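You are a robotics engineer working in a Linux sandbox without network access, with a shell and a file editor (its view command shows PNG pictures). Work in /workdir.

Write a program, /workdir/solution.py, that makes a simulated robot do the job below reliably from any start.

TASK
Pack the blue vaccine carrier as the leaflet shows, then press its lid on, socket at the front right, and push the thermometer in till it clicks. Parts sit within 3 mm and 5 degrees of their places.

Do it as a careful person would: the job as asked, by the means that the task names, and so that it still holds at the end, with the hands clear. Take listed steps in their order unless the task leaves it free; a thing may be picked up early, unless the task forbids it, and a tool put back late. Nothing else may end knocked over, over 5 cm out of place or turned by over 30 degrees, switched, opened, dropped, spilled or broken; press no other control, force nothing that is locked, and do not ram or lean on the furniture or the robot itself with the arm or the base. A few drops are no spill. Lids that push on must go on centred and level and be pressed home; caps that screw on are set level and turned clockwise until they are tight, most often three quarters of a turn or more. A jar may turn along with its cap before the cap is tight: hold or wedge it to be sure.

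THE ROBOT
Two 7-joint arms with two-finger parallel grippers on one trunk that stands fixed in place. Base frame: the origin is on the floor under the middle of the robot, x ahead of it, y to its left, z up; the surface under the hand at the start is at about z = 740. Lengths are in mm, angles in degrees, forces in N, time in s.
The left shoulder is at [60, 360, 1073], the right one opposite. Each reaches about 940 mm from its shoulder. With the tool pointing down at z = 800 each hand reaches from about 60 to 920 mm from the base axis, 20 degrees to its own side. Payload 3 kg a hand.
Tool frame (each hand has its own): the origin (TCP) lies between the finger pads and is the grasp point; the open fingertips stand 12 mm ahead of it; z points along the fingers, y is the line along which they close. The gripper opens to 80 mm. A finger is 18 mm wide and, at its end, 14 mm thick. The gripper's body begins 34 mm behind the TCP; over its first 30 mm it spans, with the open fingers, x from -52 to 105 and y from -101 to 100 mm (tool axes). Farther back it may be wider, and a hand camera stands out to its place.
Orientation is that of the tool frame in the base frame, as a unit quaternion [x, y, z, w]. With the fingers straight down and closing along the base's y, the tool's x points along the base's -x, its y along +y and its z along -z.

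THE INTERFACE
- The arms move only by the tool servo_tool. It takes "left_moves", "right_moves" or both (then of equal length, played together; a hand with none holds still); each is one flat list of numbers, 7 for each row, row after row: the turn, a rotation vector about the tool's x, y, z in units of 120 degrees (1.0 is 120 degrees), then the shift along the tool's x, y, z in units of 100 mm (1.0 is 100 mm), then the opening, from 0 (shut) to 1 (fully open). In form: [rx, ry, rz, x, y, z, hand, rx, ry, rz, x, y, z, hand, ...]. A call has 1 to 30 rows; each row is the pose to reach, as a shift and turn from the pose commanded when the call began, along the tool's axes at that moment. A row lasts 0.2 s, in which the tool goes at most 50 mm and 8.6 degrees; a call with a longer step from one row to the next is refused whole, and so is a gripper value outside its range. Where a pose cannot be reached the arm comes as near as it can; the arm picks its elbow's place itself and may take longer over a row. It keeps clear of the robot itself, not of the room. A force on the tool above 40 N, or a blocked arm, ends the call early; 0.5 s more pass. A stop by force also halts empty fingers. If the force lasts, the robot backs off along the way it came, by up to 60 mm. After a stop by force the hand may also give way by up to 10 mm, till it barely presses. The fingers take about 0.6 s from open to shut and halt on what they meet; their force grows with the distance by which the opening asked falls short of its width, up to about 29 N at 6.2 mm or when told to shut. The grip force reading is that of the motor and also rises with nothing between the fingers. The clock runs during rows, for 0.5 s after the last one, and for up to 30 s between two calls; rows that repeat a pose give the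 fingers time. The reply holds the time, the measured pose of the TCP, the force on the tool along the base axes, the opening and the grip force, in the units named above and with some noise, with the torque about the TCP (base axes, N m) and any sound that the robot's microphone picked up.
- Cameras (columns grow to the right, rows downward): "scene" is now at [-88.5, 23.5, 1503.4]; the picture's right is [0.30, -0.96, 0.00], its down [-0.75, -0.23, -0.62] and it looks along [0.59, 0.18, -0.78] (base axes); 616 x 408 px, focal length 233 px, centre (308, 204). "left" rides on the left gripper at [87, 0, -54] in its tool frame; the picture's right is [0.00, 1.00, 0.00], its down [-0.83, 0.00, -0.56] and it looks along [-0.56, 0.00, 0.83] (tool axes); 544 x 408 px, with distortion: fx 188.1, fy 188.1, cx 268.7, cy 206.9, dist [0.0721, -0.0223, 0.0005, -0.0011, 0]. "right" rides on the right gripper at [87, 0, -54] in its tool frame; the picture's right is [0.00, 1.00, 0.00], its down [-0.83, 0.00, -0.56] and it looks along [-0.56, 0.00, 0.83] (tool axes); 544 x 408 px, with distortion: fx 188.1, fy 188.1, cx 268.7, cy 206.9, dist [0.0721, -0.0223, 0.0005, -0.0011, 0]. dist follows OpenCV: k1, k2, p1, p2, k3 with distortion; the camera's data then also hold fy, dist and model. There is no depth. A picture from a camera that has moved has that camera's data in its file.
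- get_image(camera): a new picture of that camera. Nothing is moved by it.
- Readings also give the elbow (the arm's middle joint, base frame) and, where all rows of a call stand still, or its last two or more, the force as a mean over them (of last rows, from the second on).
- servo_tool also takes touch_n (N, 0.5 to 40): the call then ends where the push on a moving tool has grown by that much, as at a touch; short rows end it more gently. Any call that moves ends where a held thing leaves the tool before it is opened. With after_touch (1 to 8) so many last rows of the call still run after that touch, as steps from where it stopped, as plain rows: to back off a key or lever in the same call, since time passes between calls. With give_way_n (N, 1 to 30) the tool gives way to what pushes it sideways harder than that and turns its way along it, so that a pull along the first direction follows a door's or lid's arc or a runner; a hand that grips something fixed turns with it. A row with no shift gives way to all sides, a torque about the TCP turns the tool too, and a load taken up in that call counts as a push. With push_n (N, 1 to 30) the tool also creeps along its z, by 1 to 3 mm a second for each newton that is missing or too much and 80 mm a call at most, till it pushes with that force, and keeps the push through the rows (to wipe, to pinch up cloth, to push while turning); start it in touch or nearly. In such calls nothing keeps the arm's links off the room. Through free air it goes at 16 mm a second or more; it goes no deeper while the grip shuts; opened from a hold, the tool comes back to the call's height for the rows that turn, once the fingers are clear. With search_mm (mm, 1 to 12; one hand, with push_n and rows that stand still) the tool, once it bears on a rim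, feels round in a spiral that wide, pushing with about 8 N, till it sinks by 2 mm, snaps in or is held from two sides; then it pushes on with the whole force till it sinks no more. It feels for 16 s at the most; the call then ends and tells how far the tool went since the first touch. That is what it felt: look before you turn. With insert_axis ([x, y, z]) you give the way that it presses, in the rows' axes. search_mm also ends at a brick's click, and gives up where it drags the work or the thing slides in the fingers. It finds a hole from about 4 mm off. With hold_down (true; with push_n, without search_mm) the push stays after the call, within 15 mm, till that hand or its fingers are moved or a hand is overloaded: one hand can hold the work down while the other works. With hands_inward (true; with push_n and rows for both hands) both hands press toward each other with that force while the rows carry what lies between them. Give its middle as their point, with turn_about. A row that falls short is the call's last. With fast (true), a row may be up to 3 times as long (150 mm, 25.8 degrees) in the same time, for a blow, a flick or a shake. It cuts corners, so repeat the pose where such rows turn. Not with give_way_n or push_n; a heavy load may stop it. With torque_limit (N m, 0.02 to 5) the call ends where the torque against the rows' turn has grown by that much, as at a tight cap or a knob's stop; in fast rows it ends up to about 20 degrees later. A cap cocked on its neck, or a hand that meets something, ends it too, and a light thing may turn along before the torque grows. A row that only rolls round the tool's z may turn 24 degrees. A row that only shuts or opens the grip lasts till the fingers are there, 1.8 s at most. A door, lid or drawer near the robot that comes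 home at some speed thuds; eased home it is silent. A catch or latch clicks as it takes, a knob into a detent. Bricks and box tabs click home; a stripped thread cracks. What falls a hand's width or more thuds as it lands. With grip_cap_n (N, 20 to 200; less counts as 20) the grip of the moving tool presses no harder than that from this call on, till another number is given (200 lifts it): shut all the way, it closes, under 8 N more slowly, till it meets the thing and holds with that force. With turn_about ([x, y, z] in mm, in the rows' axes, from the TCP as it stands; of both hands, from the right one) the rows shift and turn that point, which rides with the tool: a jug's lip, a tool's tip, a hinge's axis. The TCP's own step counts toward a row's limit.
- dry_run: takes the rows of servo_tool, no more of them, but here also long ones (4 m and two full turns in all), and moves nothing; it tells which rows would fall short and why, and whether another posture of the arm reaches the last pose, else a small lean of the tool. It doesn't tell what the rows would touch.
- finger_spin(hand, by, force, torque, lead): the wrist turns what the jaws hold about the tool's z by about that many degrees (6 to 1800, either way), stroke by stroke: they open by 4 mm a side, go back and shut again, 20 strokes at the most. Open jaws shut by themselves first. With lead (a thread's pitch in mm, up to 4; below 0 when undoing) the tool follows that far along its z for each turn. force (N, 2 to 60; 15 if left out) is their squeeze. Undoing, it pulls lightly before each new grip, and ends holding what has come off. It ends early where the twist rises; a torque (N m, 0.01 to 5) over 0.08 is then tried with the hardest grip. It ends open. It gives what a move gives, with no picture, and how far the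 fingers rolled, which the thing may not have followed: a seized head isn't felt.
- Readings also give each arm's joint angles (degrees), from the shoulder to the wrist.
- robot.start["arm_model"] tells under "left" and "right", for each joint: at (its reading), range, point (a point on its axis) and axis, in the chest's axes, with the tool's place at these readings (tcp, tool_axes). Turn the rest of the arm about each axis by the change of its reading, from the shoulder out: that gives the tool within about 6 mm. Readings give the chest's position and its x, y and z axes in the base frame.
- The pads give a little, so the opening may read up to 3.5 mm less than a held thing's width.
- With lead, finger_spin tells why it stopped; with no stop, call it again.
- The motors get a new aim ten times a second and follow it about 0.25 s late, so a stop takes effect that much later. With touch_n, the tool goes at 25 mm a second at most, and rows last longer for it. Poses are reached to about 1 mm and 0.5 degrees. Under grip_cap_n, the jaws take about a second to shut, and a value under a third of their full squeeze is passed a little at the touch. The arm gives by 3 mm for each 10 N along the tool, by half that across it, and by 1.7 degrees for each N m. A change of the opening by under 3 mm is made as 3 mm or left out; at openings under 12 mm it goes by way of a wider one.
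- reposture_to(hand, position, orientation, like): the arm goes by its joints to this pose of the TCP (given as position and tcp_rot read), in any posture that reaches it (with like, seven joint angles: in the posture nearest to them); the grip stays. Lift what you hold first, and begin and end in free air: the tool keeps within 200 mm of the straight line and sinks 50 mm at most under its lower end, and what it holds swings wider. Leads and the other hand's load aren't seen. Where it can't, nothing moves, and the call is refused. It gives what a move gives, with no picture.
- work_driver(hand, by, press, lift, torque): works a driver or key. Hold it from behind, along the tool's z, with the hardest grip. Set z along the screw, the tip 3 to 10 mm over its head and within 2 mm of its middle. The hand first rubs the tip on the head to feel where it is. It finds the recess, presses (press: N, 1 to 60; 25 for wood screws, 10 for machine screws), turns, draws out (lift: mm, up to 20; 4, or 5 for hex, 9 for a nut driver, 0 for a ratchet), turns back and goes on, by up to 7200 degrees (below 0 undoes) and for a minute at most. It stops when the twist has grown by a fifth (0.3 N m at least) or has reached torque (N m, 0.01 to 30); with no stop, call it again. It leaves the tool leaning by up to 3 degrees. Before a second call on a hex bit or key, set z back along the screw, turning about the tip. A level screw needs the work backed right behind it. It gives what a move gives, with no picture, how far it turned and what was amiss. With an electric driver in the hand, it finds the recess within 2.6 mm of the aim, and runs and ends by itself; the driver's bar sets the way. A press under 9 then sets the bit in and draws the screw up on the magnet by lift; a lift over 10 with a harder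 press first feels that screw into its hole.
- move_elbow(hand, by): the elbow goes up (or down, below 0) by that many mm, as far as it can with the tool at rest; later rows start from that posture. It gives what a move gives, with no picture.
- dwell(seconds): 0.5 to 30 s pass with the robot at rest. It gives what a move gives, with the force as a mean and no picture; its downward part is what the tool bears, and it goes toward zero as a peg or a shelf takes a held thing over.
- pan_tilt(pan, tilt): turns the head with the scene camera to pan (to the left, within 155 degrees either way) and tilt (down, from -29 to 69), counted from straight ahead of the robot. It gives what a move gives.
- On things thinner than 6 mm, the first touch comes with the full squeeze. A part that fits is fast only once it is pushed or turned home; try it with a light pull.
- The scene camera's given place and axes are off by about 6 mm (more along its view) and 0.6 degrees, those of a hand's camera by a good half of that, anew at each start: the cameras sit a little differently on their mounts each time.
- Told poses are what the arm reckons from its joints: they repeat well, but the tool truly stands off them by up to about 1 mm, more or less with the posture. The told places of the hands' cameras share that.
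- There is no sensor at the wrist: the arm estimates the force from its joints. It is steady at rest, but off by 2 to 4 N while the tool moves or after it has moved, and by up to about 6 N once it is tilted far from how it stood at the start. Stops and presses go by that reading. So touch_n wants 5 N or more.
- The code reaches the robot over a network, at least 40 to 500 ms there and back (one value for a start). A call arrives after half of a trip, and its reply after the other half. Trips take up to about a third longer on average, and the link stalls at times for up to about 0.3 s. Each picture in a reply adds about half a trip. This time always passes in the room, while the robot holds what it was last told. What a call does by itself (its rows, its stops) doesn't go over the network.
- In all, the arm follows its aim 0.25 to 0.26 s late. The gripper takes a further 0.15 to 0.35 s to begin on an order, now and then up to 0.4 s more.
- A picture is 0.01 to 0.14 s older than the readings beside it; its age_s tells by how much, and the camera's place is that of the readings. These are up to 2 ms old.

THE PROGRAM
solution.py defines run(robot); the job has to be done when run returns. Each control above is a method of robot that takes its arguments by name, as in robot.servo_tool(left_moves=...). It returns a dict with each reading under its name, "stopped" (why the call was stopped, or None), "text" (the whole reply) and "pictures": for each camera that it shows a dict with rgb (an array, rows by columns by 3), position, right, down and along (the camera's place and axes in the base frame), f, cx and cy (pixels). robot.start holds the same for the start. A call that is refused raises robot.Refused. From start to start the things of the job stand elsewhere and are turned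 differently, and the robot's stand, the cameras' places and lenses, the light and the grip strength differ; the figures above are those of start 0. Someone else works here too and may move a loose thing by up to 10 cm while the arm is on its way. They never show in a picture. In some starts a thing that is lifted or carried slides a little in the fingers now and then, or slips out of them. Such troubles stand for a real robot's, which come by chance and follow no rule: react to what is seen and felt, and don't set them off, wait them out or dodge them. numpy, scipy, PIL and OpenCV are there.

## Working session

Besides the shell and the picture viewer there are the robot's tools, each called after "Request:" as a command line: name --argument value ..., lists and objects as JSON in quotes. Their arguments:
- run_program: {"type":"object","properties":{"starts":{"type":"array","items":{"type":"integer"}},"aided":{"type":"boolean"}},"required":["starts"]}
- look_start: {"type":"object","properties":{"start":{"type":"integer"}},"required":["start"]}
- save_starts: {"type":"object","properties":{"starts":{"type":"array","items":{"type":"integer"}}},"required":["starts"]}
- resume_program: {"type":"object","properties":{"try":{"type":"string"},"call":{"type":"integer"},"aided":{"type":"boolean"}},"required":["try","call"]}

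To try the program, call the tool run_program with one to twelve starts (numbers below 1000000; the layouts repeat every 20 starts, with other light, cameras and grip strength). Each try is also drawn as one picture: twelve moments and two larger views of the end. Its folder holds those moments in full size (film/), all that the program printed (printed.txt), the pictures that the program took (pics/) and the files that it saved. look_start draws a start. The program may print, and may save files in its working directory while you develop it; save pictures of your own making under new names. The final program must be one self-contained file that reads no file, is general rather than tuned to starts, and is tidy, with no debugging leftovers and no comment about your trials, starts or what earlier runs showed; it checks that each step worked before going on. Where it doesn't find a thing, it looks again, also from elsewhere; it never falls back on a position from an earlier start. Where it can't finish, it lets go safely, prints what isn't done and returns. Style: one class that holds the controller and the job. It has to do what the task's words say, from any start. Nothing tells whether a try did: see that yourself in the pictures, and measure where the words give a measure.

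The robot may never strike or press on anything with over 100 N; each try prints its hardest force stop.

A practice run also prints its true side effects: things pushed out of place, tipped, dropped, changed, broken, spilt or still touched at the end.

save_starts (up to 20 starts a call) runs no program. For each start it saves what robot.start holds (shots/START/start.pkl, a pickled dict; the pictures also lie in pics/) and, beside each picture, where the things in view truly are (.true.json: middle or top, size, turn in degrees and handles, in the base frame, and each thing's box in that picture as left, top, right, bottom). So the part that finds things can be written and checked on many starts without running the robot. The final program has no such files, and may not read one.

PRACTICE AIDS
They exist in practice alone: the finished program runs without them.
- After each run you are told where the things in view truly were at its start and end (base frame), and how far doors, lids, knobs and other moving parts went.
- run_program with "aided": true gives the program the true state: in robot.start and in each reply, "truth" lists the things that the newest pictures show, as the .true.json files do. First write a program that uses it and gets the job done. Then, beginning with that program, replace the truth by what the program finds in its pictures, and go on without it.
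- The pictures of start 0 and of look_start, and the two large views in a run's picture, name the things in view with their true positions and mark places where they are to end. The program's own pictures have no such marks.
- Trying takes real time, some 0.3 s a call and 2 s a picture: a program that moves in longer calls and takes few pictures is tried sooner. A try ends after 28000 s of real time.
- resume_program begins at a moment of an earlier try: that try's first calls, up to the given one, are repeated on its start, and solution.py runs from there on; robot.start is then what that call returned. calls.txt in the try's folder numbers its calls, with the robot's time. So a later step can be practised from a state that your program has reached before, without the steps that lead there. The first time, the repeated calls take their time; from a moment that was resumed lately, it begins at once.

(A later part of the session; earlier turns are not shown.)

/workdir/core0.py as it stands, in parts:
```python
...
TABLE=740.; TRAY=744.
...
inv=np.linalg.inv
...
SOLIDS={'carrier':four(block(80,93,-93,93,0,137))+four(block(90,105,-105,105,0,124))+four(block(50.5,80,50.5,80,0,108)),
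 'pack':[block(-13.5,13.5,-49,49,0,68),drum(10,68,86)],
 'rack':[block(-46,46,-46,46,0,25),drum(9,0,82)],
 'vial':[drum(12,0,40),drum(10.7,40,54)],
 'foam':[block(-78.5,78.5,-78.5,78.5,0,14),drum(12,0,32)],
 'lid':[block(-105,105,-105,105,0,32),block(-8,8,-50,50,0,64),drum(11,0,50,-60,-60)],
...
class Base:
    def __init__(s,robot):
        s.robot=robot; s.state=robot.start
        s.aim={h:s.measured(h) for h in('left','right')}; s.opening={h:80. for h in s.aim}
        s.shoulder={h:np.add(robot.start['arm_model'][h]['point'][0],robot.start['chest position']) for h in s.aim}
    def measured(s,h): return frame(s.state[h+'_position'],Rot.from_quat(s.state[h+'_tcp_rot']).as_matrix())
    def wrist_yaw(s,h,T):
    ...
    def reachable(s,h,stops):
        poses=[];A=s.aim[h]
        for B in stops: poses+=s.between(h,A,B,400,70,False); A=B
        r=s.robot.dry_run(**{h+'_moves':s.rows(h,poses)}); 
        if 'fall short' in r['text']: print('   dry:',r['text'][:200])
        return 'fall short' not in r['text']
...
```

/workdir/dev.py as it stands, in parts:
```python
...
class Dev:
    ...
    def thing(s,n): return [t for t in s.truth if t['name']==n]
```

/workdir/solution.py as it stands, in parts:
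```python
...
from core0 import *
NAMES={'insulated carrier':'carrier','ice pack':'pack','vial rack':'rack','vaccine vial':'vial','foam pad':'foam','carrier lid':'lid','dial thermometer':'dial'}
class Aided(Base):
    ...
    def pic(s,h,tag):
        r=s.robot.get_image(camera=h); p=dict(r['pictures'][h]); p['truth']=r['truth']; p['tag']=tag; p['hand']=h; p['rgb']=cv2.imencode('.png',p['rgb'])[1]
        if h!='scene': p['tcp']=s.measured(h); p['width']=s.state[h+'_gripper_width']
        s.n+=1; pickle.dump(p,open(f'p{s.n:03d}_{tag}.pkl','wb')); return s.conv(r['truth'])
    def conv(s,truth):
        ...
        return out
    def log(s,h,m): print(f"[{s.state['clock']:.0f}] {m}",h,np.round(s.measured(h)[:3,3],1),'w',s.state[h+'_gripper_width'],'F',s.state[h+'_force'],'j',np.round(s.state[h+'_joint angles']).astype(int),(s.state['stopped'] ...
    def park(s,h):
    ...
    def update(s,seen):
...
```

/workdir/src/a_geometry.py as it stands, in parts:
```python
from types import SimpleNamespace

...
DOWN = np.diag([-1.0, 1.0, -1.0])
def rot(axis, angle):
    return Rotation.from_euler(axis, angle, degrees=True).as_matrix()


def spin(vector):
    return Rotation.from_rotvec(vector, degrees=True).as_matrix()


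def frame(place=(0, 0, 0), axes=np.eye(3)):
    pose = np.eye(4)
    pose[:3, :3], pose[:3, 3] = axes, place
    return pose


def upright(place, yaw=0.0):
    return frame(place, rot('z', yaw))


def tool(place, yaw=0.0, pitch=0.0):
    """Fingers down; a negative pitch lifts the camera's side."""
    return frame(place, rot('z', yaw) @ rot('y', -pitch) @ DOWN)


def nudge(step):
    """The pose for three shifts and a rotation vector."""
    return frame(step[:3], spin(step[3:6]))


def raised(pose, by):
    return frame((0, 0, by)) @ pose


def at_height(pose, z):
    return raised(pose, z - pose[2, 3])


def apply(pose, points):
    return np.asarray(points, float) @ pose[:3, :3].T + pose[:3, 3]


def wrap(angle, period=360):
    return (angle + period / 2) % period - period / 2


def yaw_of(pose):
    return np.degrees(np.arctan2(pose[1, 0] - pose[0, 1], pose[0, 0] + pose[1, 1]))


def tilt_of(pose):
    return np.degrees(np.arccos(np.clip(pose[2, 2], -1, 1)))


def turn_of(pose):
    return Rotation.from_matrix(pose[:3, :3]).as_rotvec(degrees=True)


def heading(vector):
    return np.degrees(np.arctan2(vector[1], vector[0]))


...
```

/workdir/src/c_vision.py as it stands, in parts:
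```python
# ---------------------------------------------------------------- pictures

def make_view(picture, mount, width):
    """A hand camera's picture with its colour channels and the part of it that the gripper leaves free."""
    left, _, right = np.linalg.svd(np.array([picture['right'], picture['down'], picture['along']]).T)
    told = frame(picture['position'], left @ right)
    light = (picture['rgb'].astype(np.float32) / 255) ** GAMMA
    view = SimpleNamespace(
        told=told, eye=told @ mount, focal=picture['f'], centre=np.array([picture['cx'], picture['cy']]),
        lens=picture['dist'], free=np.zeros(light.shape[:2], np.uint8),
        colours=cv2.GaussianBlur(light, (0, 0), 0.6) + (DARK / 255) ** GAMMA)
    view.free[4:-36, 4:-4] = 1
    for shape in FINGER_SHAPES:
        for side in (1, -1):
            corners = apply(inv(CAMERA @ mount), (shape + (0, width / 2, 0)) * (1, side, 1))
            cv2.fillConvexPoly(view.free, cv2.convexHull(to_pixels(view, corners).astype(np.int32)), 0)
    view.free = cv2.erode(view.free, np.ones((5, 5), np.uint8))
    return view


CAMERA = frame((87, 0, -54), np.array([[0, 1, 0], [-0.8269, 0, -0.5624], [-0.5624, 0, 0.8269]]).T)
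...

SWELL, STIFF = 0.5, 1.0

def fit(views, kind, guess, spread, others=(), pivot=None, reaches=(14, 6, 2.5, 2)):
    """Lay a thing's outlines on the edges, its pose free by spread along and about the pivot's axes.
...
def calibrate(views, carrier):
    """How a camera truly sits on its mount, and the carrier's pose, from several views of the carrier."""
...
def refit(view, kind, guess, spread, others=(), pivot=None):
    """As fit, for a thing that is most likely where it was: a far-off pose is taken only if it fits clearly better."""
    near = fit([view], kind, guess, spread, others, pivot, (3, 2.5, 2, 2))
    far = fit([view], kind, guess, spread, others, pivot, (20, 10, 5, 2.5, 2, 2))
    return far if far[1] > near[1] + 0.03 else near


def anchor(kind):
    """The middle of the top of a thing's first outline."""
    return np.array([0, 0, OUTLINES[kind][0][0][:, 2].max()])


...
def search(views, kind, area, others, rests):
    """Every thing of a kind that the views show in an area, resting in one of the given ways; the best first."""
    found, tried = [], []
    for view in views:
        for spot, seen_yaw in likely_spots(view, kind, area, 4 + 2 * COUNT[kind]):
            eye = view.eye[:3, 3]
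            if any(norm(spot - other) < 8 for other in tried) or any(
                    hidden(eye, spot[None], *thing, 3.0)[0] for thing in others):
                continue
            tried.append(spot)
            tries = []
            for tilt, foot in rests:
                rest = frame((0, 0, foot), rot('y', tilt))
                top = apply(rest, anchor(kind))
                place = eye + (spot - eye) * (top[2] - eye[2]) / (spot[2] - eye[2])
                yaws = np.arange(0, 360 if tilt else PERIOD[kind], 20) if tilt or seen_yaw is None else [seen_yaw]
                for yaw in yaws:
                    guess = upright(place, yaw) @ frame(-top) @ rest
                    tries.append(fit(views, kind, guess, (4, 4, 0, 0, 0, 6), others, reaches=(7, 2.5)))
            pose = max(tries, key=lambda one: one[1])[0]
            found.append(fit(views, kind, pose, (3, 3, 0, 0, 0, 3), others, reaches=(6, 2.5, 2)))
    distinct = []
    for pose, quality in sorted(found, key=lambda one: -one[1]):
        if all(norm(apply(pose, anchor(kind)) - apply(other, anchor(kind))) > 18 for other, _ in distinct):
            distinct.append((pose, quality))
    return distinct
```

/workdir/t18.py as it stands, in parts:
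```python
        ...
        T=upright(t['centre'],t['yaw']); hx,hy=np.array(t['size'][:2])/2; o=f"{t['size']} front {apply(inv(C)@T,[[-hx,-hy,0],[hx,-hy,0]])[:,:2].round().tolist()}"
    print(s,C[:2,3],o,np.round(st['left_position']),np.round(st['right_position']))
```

```bash
cd /workdir; python3 - <<'E'
s=open('src/c_vision.py').read()
s=s.replace("SWELL, STIFF = 0.5, 1.0","SWELL, STIFF = 0.6, 1.5")
open('src/c_vision.py','w').write(s)
E
cat > src/d_hand.py <<'E'
# ---------------------------------------------------------------- room for the hand

def shell(x0, x1, y0, y1, z0, z1, step=6):
    """Points on the sides and the front of a box in the tool frame."""
    axes = [np.linspace(a, b, int(np.ceil((b - a) / step)) + 1) for a, b in ((x0, x1), (y0, y1), (z0, z1))]
    points = np.stack(np.meshgrid(*axes), -1).reshape(-1, 3)
    return points[np.isin(points[:, 0], (x0, x1)) | np.isin(points[:, 1], (y0, y1)) | (points[:, 2] == z1)]


BODY = np.vstack([shell(-19, 19, -101, 101, -60, -34.5), shell(-32, 32, -103, 103, -130, -60, 10),
                  shell(-54, -30, -17, 17, -92, -46), shell(76, 118, -22, 22, -92, -47),
                  shell(30, 76, -15, 15, -100, -65, 10), shell(-50, 50, -50, 50, -250, -125, 14)])
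FINGER = np.vstack([shell(-9, 9, 0, 14, -6, 12, 4), shell(-10.5, 10.5, 4, 26, -34, -6, 4)])
MAP_CORNER, MAP_SIZE = np.array([0.0, -900.0]), (1400, 1900)


def hand_points(opening):
    finger = FINGER + (0, opening / 2, 0)
    return np.vstack([BODY, finger, finger * (1, -1, 1)])


def height_map(things, margin):
    heights = np.full(MAP_SIZE[::-1], TRAY, np.float32)
    solids = [apply(pose, solid) for kind, pose in things for solid in SOLIDS[kind]]
    for solid in sorted(solids, key=lambda points: points[:, 2].max()):
        footprint = cv2.convexHull(np.round(solid[:, :2] - MAP_CORNER).astype(np.int32))
        cv2.fillConvexPoly(heights, footprint, float(solid[:, 2].max()))
    return cv2.dilate(heights, cv2.getStructuringElement(cv2.MORPH_ELLIPSE, (2 * margin + 1,) * 2))


def headroom(heights, points):
    cells = np.clip(np.round(points[:, :2] - MAP_CORNER).astype(int), 0, np.subtract(MAP_SIZE, 1))
    return float((points[:, 2] - heights[cells[:, 1], cells[:, 0]]).min())


E
cat > src/e_job.py <<'E'
# ---------------------------------------------------------------- the job

STEPS = ['pack'] * 4 + ['rack'] + ['vial'] * 4 + ['foam', 'lid', 'dial']
NAMES = {'pack': 'ice pack', 'rack': 'vial rack', 'vial': 'vial', 'foam': 'foam pad', 'lid': 'lid', 'dial': 'thermometer'}
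SIDES = {'left': 1, 'right': -1}
USUAL_HAND = {'pack': 'left', 'lid': 'left', 'rack': 'right', 'vial': 'right', 'foam': 'right', 'dial': 'right'}

# Places in the carrier's frame (x away from the robot), as the leaflet shows them.
PLACES = {'pack': [upright(rot('z', yaw) @ (65.2, 0, 19.5), yaw) for yaw in (0, 90, 180, 270)],
          'rack': [upright((0, 0, 19.5))], 'vial': [upright((*cup, 24.5)) for cup in CUPS],
          'foam': [upright((0, 0, 108))], 'lid': [upright((0, 0, 125))], 'dial': [upright((*SOCKET, 160.5))]}

# Height of the pads' middle over the foot, width between the pads, opening to come down with.
GRIPS = {'pack': (81, 20, 44), 'rack': (79, 18, 44), 'vial': (55, 21, 40), 'foam': (25, 24, 50),
         'lid': (53, 16, 44), 'dial': (23, 46, 66)}
PITCHES = {'vial': (0,), 'lid': (0,), 'dial': (0, -10, -20, -30, -41, 10, 20, 30)}

# How far a held thing may have slid, along and about the tool's axes.
SLIDES = {'pack': (1.5, 0.5, 2, 1, 1.5, 4), 'rack': (1.5, 0.5, 2, 1, 2, 4), 'vial': (1.5, 0.7, 1.5, 2, 2, 0),
          'foam': (1.5, 0.2, 1.5, 0.3, 1, 4), 'lid': (1.5, 0.4, 1.5, 0.5, 1, 0.7), 'dial': (1.2, 0.3, 1.2, 1, 2, 0)}

# Pairs of points to look at, in the carrier's frame, when searching the table.
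LOOKOUTS = [('left', ((-120, 270), (10, 350))), ('right', ((-80, -290), (70, -370))),
            ('left', ((-190, 400), (70, 230))), ('right', ((-170, -410), (130, -250))),
            ('left', ((-210, 110), (-180, -20))), ('right', ((-210, -160), (-180, -30)))]

SAFE_HEIGHT, RIM = 985.0, TABLE + 137


class Packer:
    """Finds the things with the hand cameras and packs the carrier, one checked step after another."""

    def __init__(self, robot):
        self.robot, self.state = robot, robot.start
        self.aim = {hand: self.measured(hand) for hand in SIDES}
        self.opening = dict.fromkeys(SIDES, 80.0)
        self.shoulder = {hand: np.add(self.state['arm_model'][hand]['point'][0], self.state['chest position'])
                         for hand in SIDES}
        self.camera = {hand: frame(apply(inv(self.aim[hand]), self.state['pictures'][hand]['position']), CAMERA[:3, :3])
                       for hand in SIDES}
        self.mount = {hand: np.eye(4) for hand in SIDES}
        self.carrier = None
        self.loose = {kind: [] for kind in NAMES}
        self.packed = {kind: [] for kind in NAMES}
        self.free_spots = []

    def note(self, *words):
        pass

    # ------------------------------------------------------------ moving the arms

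    def measured(self, hand):
        return frame(self.state[hand + '_position'], Rotation.from_quat(self.state[hand + '_tcp_rot']).as_matrix())

    def wrist_yaw(self, hand, pose):
        """The tool's yaw, unwrapped within the wrist's range, and how far it is from that range's middle."""
        middle = heading(pose[:3, 3] - self.shoulder[hand]) - 45 * SIDES[hand]
        off = wrap(yaw_of(pose[:3, :3] @ DOWN) - middle)
        return middle + off, abs(off)

    def strain(self, hand, pose):
        """0 for a comfortable pose, more near the arm's limits, infinite beyond them."""
        along = pose[:3, 2]
        wrist = pose[:3, 3] - 207 * along - self.shoulder[hand]
        outward = wrist - (wrist @ along) * along
        stretch, twist = norm(wrist - 88 * outward / norm(outward)), self.wrist_yaw(hand, pose)[1]
        if not 198 < stretch < 702 or twist > 150:
            return np.inf
        return max(0, stretch - 670) / 10 + max(0, 228 - stretch) / 3 + max(0, twist - 110) / 10

    def between(self, hand, start, end, step, turn):
        """Poses along a straight line that eases in and out, turning the way that the wrist can."""
        yaws = np.array([self.wrist_yaw(hand, pose)[0] for pose in (start, end)])
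        leans = np.array([turn_of(rot('z', -yaw) @ pose[:3, :3] @ DOWN) for yaw, pose in zip(yaws, (start, end))])
        shift, swing, lean = end[:3, 3] - start[:3, 3], yaws[1] - yaws[0], leans[1] - leans[0]
        count = int(1.3 * max(norm(shift) / step, (abs(swing) + norm(lean)) / turn)) + 1
        shares = np.arange(1, count + 1) / count
        return [frame(start[:3, 3] + k * shift, rot('z', yaws[0] + k * swing) @ spin(leans[0] + k * lean) @ DOWN)
                for k in shares - 0.3 * np.sin(2 * np.pi * shares) / (2 * np.pi)]

    def route(self, hand, stops, step, turn):
        return [pose for start, end in zip([self.aim[hand], *stops], stops)
                for pose in self.between(hand, start, end, step, turn)]

    def rows(self, hand, poses):
        changes = [inv(self.aim[hand]) @ pose for pose in poses]
        return {hand + '_moves': [float(value) for change in changes for value in
                                  (*turn_of(change) / 120, *change[:3, 3] / 100, self.opening[hand] / 80)]}

    def play(self, hand, poses, **options):
        """Run through the poses; False if the arm stopped or fell short."""
        while poses:
            count = 1
            while count < min(30, len(poses)) and norm(turn_of(inv(self.aim[hand]) @ poses[count])) < 160:
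                count += 1
            self.state = self.robot.servo_tool(**self.rows(hand, poses[:count]), **options)
            self.aim[hand], poses = poses[count - 1], poses[count:]
            actual = self.measured(hand)
            miss = inv(self.aim[hand]) @ actual
            if self.state['stopped'] or norm(miss[:3, 3]) > 5 or norm(turn_of(miss)) > 2:
                self.aim[hand] = actual if norm(turn_of(miss)) > 1 else frame(actual[:3, 3], self.aim[hand][:3, :3])
                return False
        return True

    def go(self, hand, *stops, step=48, **options):
        return self.play(hand, self.route(hand, stops, step, 8) + [stops[-1]], **options)

    def travel(self, hand, end, height=SAFE_HEIGHT, step=48):
        """Up, over and down."""
        stops = [at_height(pose, height) for pose in (self.aim[hand], end) if pose[2, 3] < height - 1]
        return self.go(hand, *stops, end, step=step)

    def rise(self, hand, height=SAFE_HEIGHT):
        if self.aim[hand][2, 3] < height - 1:
            self.go(hand, at_height(self.aim[hand], height), step=25)

    def jaws(self, hand, opening):
        self.opening[hand] = opening
        self.play(hand, [self.aim[hand]] * 3)
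        return self.state[hand + '_gripper_width']

    def reachable(self, hand, *stops):
        return 'fall short' not in self.robot.dry_run(**self.rows(hand, self.route(hand, stops, 500, 90)))['text']

    def straighten(self, hand):
        """Bring an arm whose elbow has swung far round back to its plain posture."""
        joints = self.state[hand + '_joint angles']
        if abs(joints[2]) < 55:
            return
        self.rise(hand, 1060)
        pose, side = self.aim[hand], SIDES[hand]
        bearing = heading(pose[:3, 3] - self.shoulder[hand])
        like = (-side * bearing, 0, 0, joints[3], 0, joints[5], side * (self.wrist_yaw(hand, pose)[0] - bearing))
        try:
            self.state = self.robot.reposture_to(
                hand=hand, position=pose[:3, 3].tolist(), like=[float(angle) for angle in like],
                orientation=Rotation.from_matrix(pose[:3, :3]).as_quat().tolist())
            self.aim[hand] = self.measured(hand)
        except self.robot.Refused:
            self.note('reposture refused')

    def park(self, hand):
        middle = 160 if self.carrier is None else self.carrier[1, 3]
        pose = tool((430, middle + (420 if hand == 'left' else -600), 1060), -60 * SIDES[hand])
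        if norm(pose[:3, 3] - self.aim[hand][:3, 3]) > 120:
            self.opening[hand] = 80
            self.travel(hand, pose, 1030)
            self.straighten(hand)

    def make_way_for(self, hand):
        self.park('right' if hand == 'left' else 'left')

    # ------------------------------------------------------------ looking

    def snap(self, hand):
        picture = self.robot.get_image(camera=hand)['pictures'][hand]
        view = make_view(picture, self.mount[hand], self.state[hand + '_gripper_width'])
        view.tcp = view.told @ inv(self.camera[hand])
        miss = inv(self.aim[hand]) @ view.tcp
        share = 1.0 if norm(miss[:3, 3]) > 1.5 else 0.4
        self.aim[hand] = self.aim[hand] @ nudge(share * np.r_[miss[:3, 3], turn_of(miss)])
        return view

    def look(self, hand, target, yaw, lean, distance, lowest=945.0):
        """A view of a point, from as near as the arm comes to the given direction (lean from straight down)."""
        pose = tool((0, 0, 0), yaw, lean - 34)
        eye = pose @ CAMERA
        pose[:3, 3] = target - distance * eye[:3, 2] - eye[:3, 3]
        pose[2, 3] = max(pose[2, 3], lowest)
        outward = (pose[:3, 3] - self.shoulder[hand]) * (1, 1, 0)
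        for _ in range(20):
            if self.strain(hand, pose) > 1.5:
                pose[:3, 3] += 15 * np.sign(450 - norm(outward)) * outward / norm(outward)
        self.opening[hand] = 80
        self.travel(hand, pose, min(pose[2, 3], SAFE_HEIGHT))
        return self.snap(hand)

    def things(self, without=None):
        known = [(kind, pose) for kind in NAMES for pose in self.loose[kind] if pose is not without]
        known += [(kind, self.carrier @ pose) for kind in NAMES for pose in self.packed[kind]]
        return [('carrier', self.carrier)] + known

    def find_carrier(self, hand):
        """Search for the carrier from one place after another."""
        self.make_way_for(hand)
        for x, y in ((520, 170), (620, 60), (440, 270), (440, 40), (650, 260)):
            view = self.look(hand, (x, y, RIM), 0, 15, 260, 1060)
            for pose, _ in search([view], 'carrier', (280, 880, -200, 500), (), RESTS['carrier'])[:2]:
                quality = fit([view], 'carrier', pose, (4, 4, 5, 1, 1, 2), reaches=(6, 3, 2, 2))[1]
                self.note('carrier?', quality, pose[:2, 3])
                if quality > 0.42:
                    self.carrier = upright(pose[:3, 3], wrap(yaw_of(pose), 90))
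                    return True
        return False

    def calibrate_camera(self, hand):
        self.make_way_for(hand)
        target = self.carrier[:3, 3] + (0, 0, 120)
        bearing = heading(target - self.shoulder[hand])
        views = [self.look(hand, target, bearing - SIDES[hand] * turn, lean, distance) for turn, lean, distance in
                 ((-55, 15, 210), (0, 5, 170), (0, 38, 230), (55, 15, 210), (100, 30, 210))]
        mount, pose = calibrate(views, fit(views, 'carrier', self.carrier, (5, 5, 0, 0, 0, 2))[0])
        quality = min(fit([view], 'carrier', pose, (1, 1, 1, 0, 0, 0.5), reaches=(2, 2))[1] for view in views)
        self.note('calibrated', hand, quality, mount[:3, 3], turn_of(mount))
        if quality > 0.35:
            self.mount[hand], self.carrier = mount, pose
        self.straighten(hand)
        return quality > 0.35

    def follow_carrier(self, view, cover=()):
        """Renew the carrier's pose from a view of it; once the lid is on, from the lid."""
        kind, place = ('lid', self.packed['lid'][0]) if self.packed['lid'] else ('carrier', np.eye(4))
        inside = [thing for thing in self.things()[1:] if thing[0] != kind] + list(cover)
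        guess = at_height(self.carrier, TABLE) @ place
        pose, quality = refit(view, kind, guess, (4, 4, 1, 0, 0, 1.5), inside)
        self.note('follow', kind, quality, (pose - self.carrier @ place)[:3, 3])
        if quality < 0.33:
            x, y = guess[:2, 3]
            found = search([view], kind, (x - 270, x + 270, y - 270, y + 270), cover, [(0, guess[2, 3])])
            if not found or found[0][1] < 0.4:
                return False
            pose = upright(found[0][0][:3, 3], yaw_of(guess) + wrap(yaw_of(found[0][0]) - yaw_of(guess), PERIOD[kind]))
        self.carrier = pose @ inv(place)
        return True

    def look_into_carrier(self, hand, yaw=None):
        """A view of the carrier from above in which it was found again, or None."""
        yaw = self.wrist_yaw(hand, self.aim[hand])[0] if yaw is None else yaw
        top = 165 if self.packed['lid'] else 120
        for turn, distance in ((0, 190), (35, 260), (-35, 300)):
            facing = heading(self.carrier[:3, 3] - self.shoulder[hand]) + turn if turn else yaw
            view = self.look(hand, self.carrier[:3, 3] + (0, 0, top), facing, 10, distance, 975)
            if self.follow_carrier(view):
                return view
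        return None

    def find(self, *kinds):
        """Look for the things of these kinds that are not packed yet, from one lookout after another."""
        found = {kind: [] for kind in kinds}
        for kind in kinds:
            self.loose[kind] = []
        for hand, targets in sorted(LOOKOUTS, key=lambda lookout: lookout[0] != USUAL_HAND[kinds[0]]):
            self.make_way_for(hand)
            points = apply(self.carrier, [(*target, 30) for target in targets])
            views = [self.look(hand, point, 0, 18, 300) for point in points]
            x, y = points.mean(0)[:2]
            area = (max(x - 330, 150), min(x + 330, self.carrier[0, 3] + 330), y - 320, y + 320)
            for kind in kinds:
                wanted = COUNT[kind] - len(self.packed[kind])
                if len(self.loose[kind]) < wanted:
                    self.loose[kind] = []
                    results = search(views, kind, area, self.things(), RESTS[kind])
                    self.note('search', kind, [(pose[:2, 3].round(), round(tilt_of(pose)), round(q, 2)) for pose, q in results[:wanted + 2]])
                    found[kind] = distinct(kind, found[kind] + [
                        (pose, quality) for pose, quality in results if quality > 0.42 and not self.at_carrier(pose)])
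                    self.loose[kind] = [pose for pose, _ in found[kind][:wanted]]
            self.straighten(hand)
            if all(len(self.loose[kind]) + len(self.packed[kind]) == COUNT[kind] for kind in kinds):
                return

    def at_carrier(self, pose):
        return np.abs(apply(inv(self.carrier), pose[:3, 3])[:2]).max() < 105

    # ------------------------------------------------------------ planning a move

    def open_places(self, kind):
        return [place for place in PLACES[kind]
                if all(norm(place[:2, 3] - pose[:2, 3]) > 15 for pose in self.packed[kind])]

    def plans(self, kind, pose, goals, things):
        """Ways to take a thing and set it down at one of the goals without touching other things, the best first."""
        height, width, opening = GRIPS[kind]
        near_pick, near_put = height_map(things, 5), height_map(things, 2)
        wide, narrow = hand_points(opening), hand_points(width + 10)
        if tilt_of(pose) > 10:
            yaws = heading(pose[:3, 2]) + np.array([0, 180])
        else:
            yaws = yaw_of(pose) + {'pack': np.array([0, 180]), 'lid': np.array([90, 270]),
                                   'foam': np.arange(0, 360, 90)}.get(kind, np.arange(0, 360, 15))
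        plans, rated = [], {}
        for hand, yaw, pitch in product(SIDES, yaws, PITCHES.get(kind, (0, -6, -12, -18, -24, -30, 8, 15))):
            pick = tool(apply(pose, (0, 0, height)), yaw, pitch) @ frame((0, 0, -3))
            strain = max(self.strain(hand, raised(pick, lift)) for lift in (0, 50, 130))
            if strain == np.inf or headroom(near_pick, apply(pick, wide)) < 2:
                continue
            held = inv(pick) @ pose
            for goal, turn in product(goals, range(0, 360, max(PERIOD[kind], 15))):
                put = upright(goal[:3, 3], turn) @ frame(axes=goal[:3, :3]) @ inv(held)
                key = (hand, *np.round(put[:3, 3]), *np.round(put[:3, 0], 2))
                if key not in rated:
                    effort = max(self.strain(hand, raised(put, lift)) for lift in (0, 130))
                    rated[key] = effort, max(0, 1.5 - headroom(near_put, apply(put, narrow))) if effort < np.inf else 0
                effort, drop = rated[key]
                if effort == np.inf or drop > {'vial': 26, 'pack': 16, 'rack': 16}.get(kind, 0):
                    continue
                first, second = self.wrist_yaw(hand, pick)[0], self.wrist_yaw(hand, put)[0]
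                cost = (strain + effort + drop / 4 + tilt_of(put @ frame(axes=DOWN)) / 12 + abs(first - second) / 90
                        + (abs(first) + abs(second)) / 240 + 3 * (hand != USUAL_HAND[kind]))
                plans.append(SimpleNamespace(cost=cost, kind=kind, hand=hand, pose=pose, held=held, goal=put @ held,
                                             drop=drop, place=None))
        return sorted(plans, key=lambda plan: plan.cost)

    def first_reachable(self, plans):
        for plan in sorted(plans, key=lambda plan: plan.cost)[:24]:
            self.make_way_for(plan.hand)
            pick, put = plan.pose @ inv(plan.held), raised(plan.goal, plan.drop) @ inv(plan.held)
            height = self.carry_height(plan)
            if self.reachable(plan.hand, at_height(pick, SAFE_HEIGHT), pick, at_height(pick, height),
                              at_height(put, height), put):
                return plan
            self.note('not reachable', plan.hand)
        return None

    def choose(self, kind):
        """A plan straight into the carrier or, if no arm reaches both ends, to a free spot that is on the way."""
        goals = [self.carrier @ place for place in self.open_places(kind)]
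        direct = [plan for pose in self.loose[kind] for plan in self.plans(kind, pose, goals, self.things(pose))[:6]]
        plan = self.first_reachable(direct)
        if plan:
            plan.place = inv(self.carrier) @ plan.goal
            return plan
        for pose, spot in product(self.loose[kind], self.free_spots):
            things = self.things(pose)
            rest = frame((*spot, pose[2, 3]), pose[:3, :3])
            if headroom(height_map(things, 12), apply(rest, np.vstack(SOLIDS[kind]))) > -5:
                onward = [plan for plan in self.plans(kind, pose, [rest], things)[:6]
                          if self.plans(kind, plan.goal, goals, things)]
                plan = self.first_reachable(onward)
                if plan:
                    return plan
        return None

    def carry_height(self, plan):
        """Where the tool is when the foot of what it holds clears the carrier and all that is on it."""
        put = plan.goal @ inv(plan.held)
        return (TABLE + 200 if self.packed['lid'] else RIM + 15) + put[2, 3] - plan.goal[2, 3]

    # ------------------------------------------------------------ taking and placing

    def take(self, plan):
        """Grip and lift a thing; False if it was not where it was last seen or did not come along."""
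        hand, kind = plan.hand, plan.kind
        height, width, opening = GRIPS[kind]
        others, grasp = self.things(plan.pose), inv(plan.held)
        self.opening[hand] = 80
        if not self.travel(hand, raised(plan.pose @ grasp, 70)):
            return False
        above = self.snap(hand)
        pose, quality = fit([above], kind, plan.pose, (4, 4, 1, 0, 0, 3 * (PERIOD[kind] > 1 or tilt_of(plan.pose) > 10)), others)
        self.note('above', kind, quality, pose)
        if quality < 0.42 or norm((pose - plan.pose)[:3, 3]) > 10:
            return False
        self.opening[hand] = opening
        self.go(hand, raised(pose @ grasp, 25))
        self.go(hand, pose @ grasp, step=6, touch_n=8)
        close = self.snap(hand)
        pose, _ = fit([above, close], kind, pose, (2, 2, 2, 1, 1, 2 * (PERIOD[kind] > 1 or tilt_of(pose) > 10)), others, reaches=(3, 2.5, 2, 2))
        quality = fit([close], kind, pose, (1, 1, 1, 0, 0, 1), others, reaches=(2, 2))[1]
        miss = apply(inv(close.tcp) @ pose, (0, 0, height)) - (0, 0, 3)
        self.note('close', kind, quality, pose, miss)
        if quality < 0.25 or norm(miss) > 6:
            return False
        if norm(miss) > 1.5:
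            self.go(hand, frame((pose @ grasp)[:3, 3], self.aim[hand][:3, :3]), step=3, touch_n=8)
        gripped = self.jaws(hand, 0)
        held = inv(self.measured(hand)) @ pose
        held[1, 3] -= apply(held, (0, 0, height))[1]
        self.note('gripped', gripped)
        if not (0.3 if kind == 'foam' else 0.8) * width < gripped < width + 3:
            self.jaws(hand, opening)
            return False
        plan.held = held
        self.loose[kind] = [other for other in self.loose[kind] if other is not plan.pose]
        plan.pose = pose
        return self.go(hand, at_height(self.aim[hand], self.carry_height(plan)), step=30) and self.holds(plan)

    def holds(self, plan):
        width = GRIPS[plan.kind][1]
        return 0.3 * width < self.state[plan.hand + '_gripper_width'] < width + 3 \
            and 'left the tool' not in (self.state['stopped'] or '')

    def align(self, plan):
        """See how the thing sits in the fingers and where the carrier is; the tool's pose for the goal, or None."""
        view = self.snap(plan.hand)
        squeeze = min(1.0, (self.state[plan.hand + '_gripper_width'] + 1.1) / 24) if plan.kind == 'foam' else 1.0
        seen = view.tcp @ np.diag([1, squeeze, 1, 1]) @ plan.held
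        pose, quality = refit(view, plan.kind, seen, SLIDES[plan.kind], [('carrier', self.carrier)], view.tcp)
        before = plan.held
        if quality > 0.2:
            plan.held = inv(view.tcp) @ pose @ inv(seen) @ view.tcp @ plan.held
        self.note('held', plan.kind, quality, view.tcp @ plan.held, (plan.held - before)[:3, 3], turn_of(plan.held @ inv(before)))
        if plan.place is not None:
            if plan.kind != 'lid' and view.tcp[2, 3] > RIM and not self.follow_carrier(view, [(plan.kind, pose)]):
                return None
            plan.goal = self.carrier @ plan.place
        goal = plan.goal
        if PERIOD[plan.kind] == 1 and tilt_of(goal) < 10:
            goal = upright(goal[:3, 3], yaw_of(self.aim[plan.hand] @ plan.held))
        return raised(goal, plan.drop) @ inv(plan.held)

    def lower(self, plan):
        """Bring the held thing down to its goal; False if it met something on the way."""
        hand = plan.hand
        put = self.align(plan)
        if put is None or not self.go(hand, at_height(put, self.aim[hand][2, 3]), step=20):
            return False
        if plan.kind in ('lid', 'dial') and plan.place is not None:
            return self.press(plan, put)
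        self.go(hand, put, step=6, touch_n=7)
        short = self.measured(hand)[2, 3] - put[2, 3]
        self.note('lowered', short, self.state['stopped'])
        return short < 4 and self.holds(plan)

    def press(self, plan, put):
        """Set the lid or the thermometer on its seat and push it home."""
        hand = plan.hand
        self.go(hand, raised(put, -2), step=5, touch_n=8)
        short = self.measured(hand)[2, 3] - put[2, 3]
        self.note('touched', short, self.state['stopped'])
        if not self.holds(plan) or short > (7 if plan.kind == 'lid' else 22):
            return False
        down = (-self.aim[hand][2, :3]).tolist()
        options = {'search_mm': 5} if plan.kind == 'dial' else {}
        self.play(hand, [self.aim[hand]] * 15, push_n=30, insert_axis=down, **options)
        self.aim[hand] = self.measured(hand)
        short = self.measured(hand)[2, 3] - put[2, 3]
        self.note('pressed', short, self.state['stopped'], self.state.get('heard'), self.state[hand + '_force'])
        return 'snap' in str(self.state.get('heard'))

    def let_go(self, plan):
        self.jaws(plan.hand, GRIPS[plan.kind][1] + 10)
        self.rise(plan.hand, max(RIM + 30, self.aim[plan.hand][2, 3] + 50))

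    def carry(self, plan):
        put = plan.goal @ inv(plan.held)
        self.rise(plan.hand, self.carry_height(plan))
        return self.go(plan.hand, at_height(put, self.carry_height(plan)), step=35) and self.holds(plan)

    def move(self, plan):
        """Take a thing and set it down as planned; if it will not go in, it is put back."""
        hand = plan.hand
        if plan.kind == 'lid':
            self.look_into_carrier(hand, yaw_of(plan.goal @ inv(plan.held) @ frame(axes=DOWN)))
        if not self.take(plan):
            self.note('not taken', self.state['stopped'])
            self.jaws(hand, GRIPS[plan.kind][2])
            self.rise(hand)
            return False
        placed = False
        for attempt in range(5):
            if attempt == 3:
                plan.goal, plan.place, plan.drop = plan.pose, None, 0
            placed = self.carry(plan) and self.lower(plan)
            if placed or not self.holds(plan):
                break
        self.note('let go', placed, self.state['stopped'])
        self.let_go(plan)
        if placed and plan.place is not None and tilt_of(plan.pose) < 10 and plan.kind in ('rack', 'foam'):
            self.free_spots.append(plan.pose[:2, 3])
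        return placed

    def check(self, plan):
        """Look whether the thing sits in its place, and count it as packed if it does."""
        for yaw in (None, 30 * SIDES[plan.hand]):
            if plan.kind == 'lid':
                self.packed['lid'] = [plan.place]
                if self.look_into_carrier(plan.hand, yaw) is not None:
                    return True
                self.packed['lid'] = []
                continue
            view = self.look_into_carrier(plan.hand, yaw)
            if view is None:
                continue
            goal = self.carrier @ plan.place
            pose, quality = refit(view, plan.kind, goal, (2, 2, 1, 0.5, 0.5, 2 * (PERIOD[plan.kind] > 1)), self.things())
            miss = inv(goal) @ pose
            self.note('check', plan.kind, quality, pose, miss[:3, 3], turn_of(miss))
            if quality > 0.25 and norm(miss[:3, 3]) < 3.5 and norm(turn_of(miss)) < 5:
                self.packed[plan.kind].append(inv(self.carrier) @ pose)
                return True
        return False

    def pack(self, kind):
        """Get one more thing of a kind into its place."""
        for _ in range(8):
            if not self.loose[kind]:
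                self.find(kind)
            plan = self.choose(kind)
            if plan is None:
                if not self.loose[kind]:
                    return False
                self.loose[kind] = []
                continue
            self.note('plan', kind, plan.hand, plan.cost, plan.drop, plan.place is not None, plan.pose[:3, 3])
            placed = self.move(plan)
            done = placed and plan.place is not None and self.check(plan)
            self.straighten(plan.hand)
            if done:
                return True
            self.loose[kind] = []
        return False

    def get_ready(self):
        for _ in range(3):
            if self.find_carrier('left') and all(self.calibrate_camera(hand) for hand in SIDES):
                return True
        return False

    def work(self):
        """Do the steps in the leaflet's order; gives those that are not done."""
        if not self.get_ready():
            return STEPS
        surveys = {0: ('lid', 'pack'), 4: ('rack', 'vial', 'foam', 'dial'), 11: ('dial',)}
        for number, kind in enumerate(STEPS):
            if number in surveys:
                self.find(*surveys[number])
            if not self.pack(kind):
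                return STEPS[number:]
        return []

    def run(self):
        undone = self.work()
        for hand in SIDES:
            self.park(hand)
        print('Not done: ' + ', '.join(NAMES[kind] for kind in undone) if undone else 'The carrier is packed and shut.')


def run(robot):
    Packer(robot).run()
E
python3 - <<'E'
s=open('/workdir/src/c_vision.py').read()
a=s.index("    distinct = []")
s=s[:a]+'''    return distinct(kind, found)


def distinct(kind, found):
    """The best of those fits that stand for one and the same thing, the best first."""
    kept = []
    for pose, quality in sorted(found, key=lambda one: -one[1]):
        if all(norm(apply(pose, anchor(kind)) - apply(other, anchor(kind))) > 18 for other, _ in kept):
            kept.append((pose, quality))
    return kept


'''
s=s.replace("""                    tries.append(fit(views, kind, guess, (4, 4, 0, 0, 0, 6), others, reaches=(7, 2.5)))""","""                    tries.append(fit(views, kind, guess, (4, 4, 1.5, 0, 0, 6), others, reaches=(7, 2.5)))""")
s=s.replace("(3, 3, 0, 0, 0, 3), others, reaches=(6, 2.5, 2))","(3, 3, 1, 0, 0, 3), others, reaches=(3, 2.5, 2))")
open('/workdir/src/c_vision.py','w').write(s)
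s=open('/workdir/src/a_geometry.py').read()
s=s.replace("from types import","from itertools import product\nfrom types import")
open('/workdir/src/a_geometry.py','w').write(s)
E
cat > src/z_dev.py <<'E'


# ---- development wrapper (not in the final program)
import pickle, sys, time
np.set_printoptions(precision=1, suppress=True, linewidth=200)
TNAMES={'insulated carrier':'carrier','ice pack':'pack','vial rack':'rack','vaccine vial':'vial','foam pad':'foam','carrier lid':'lid','dial thermometer':'dial'}
HALF={'pack':43,'rack':41,'vial':27,'foam':16,'lid':32,'dial':14.5,'carrier':68.5}
class Spy:
    def __init__(s,robot): s.r=robot; s.last=None; s.log=open('log.txt','w')
    def __getattr__(s,k): return getattr(s.r,k)
    def get_image(s,**kw): s.last=s.r.get_image(**kw); return s.last
    def servo_tool(s,**kw):
        r=s.r.servo_tool(**kw)
        if r.get('heard') or (r['stopped'] and 'changed by as much' not in r['stopped']): print(f"   [{r['clock']:.0f}] EVENT",r.get('heard'),(r['stopped'] or '')[:150],r[('left' if 'left_moves' in kw else 'right')+'_position'],file=s.log,flush=True)
        return r
class Dev(Packer):
    n=0
    def snap(s,hand):
        v=super().snap(hand); r=s.robot.last; f=sys._getframe(1); tag=f.f_code.co_name
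        if tag=='look': tag=f.f_back.f_code.co_name; tag=f.f_back.f_back.f_code.co_name if tag.startswith('<') else tag
        if 'plan' in f.f_locals: tag=f.f_locals['plan'].kind+'_'+(tag if tag!='take' else 'at' if 'above' in f.f_locals else 'pre')
        p=dict(r['pictures'][hand]); p.update(truth=r.get('truth',[]),tag=tag,hand=hand,tcp=v.tcp,width=s.state[hand+'_gripper_width'],mount=s.mount[hand],carrier=s.carrier,things=s.things() if s.carrier is not None else [])
        if 'plan' in f.f_locals: p['plan']=dict(vars(f.f_locals['plan']))
        p['rgb']=cv2.imencode('.png',p['rgb'])[1]; s.n+=1; pickle.dump(p,open(f'p{s.n:03d}_{tag}.pkl','wb')); return v
    def note(s,*words):
        out=[]; kind=next((w for w in words if isinstance(w,str) and w in HALF),None)
        for w in words:
            if isinstance(w,np.ndarray) and w.shape==(4,4):
                c=apply(w,(0,0,HALF[kind])); ts=[t for t in s.robot.last.get('truth',[]) if TNAMES.get(t['name'])==kind]
                if ts:
                    t=min(ts,key=lambda t:norm(t['centre']-c)); w=f"err{c-t['centre']} yaw {wrap(yaw_of(w)-t['yaw']-90,PERIOD[kind]) if PERIOD[kind]>1 else 0:.1f} tilt {tilt_of(w):.0f}/{t['tilt']}"
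                else: w=f'at{c} tilt {tilt_of(w):.0f}'
            elif isinstance(w,float): w=round(float(w),2)
            elif isinstance(w,str): w=w[:60]
            out.append(str(w).replace('array',''))
        print(f"[{s.state['clock']:.0f}] p{s.n}",*out,file=s.robot.log,flush=True)
def run(robot):
    t=time.process_time(); d=Dev(Spy(robot)); d.run(); print('clock',d.state['clock'],'pictures',d.n,'cpu',round(time.process_time()-t))
E
cat > build.py <<'E'
import sys,glob
parts=[f for f in sorted(glob.glob('/workdir/src/*.py')) if 'z_dev' not in f]
s=''.join(open(f).read() for f in parts)
if 'final' not in sys.argv: s+=open('/workdir/src/z_dev.py').read()
open('/workdir/solution.py','w').write(s); compile(s,'solution.py','exec'); print(len(s.splitlines()),'lines')
E
python3 build.py; python3 -m pyflakes solution.py 2>/dev/null | head
```

```text
1034 lines
```

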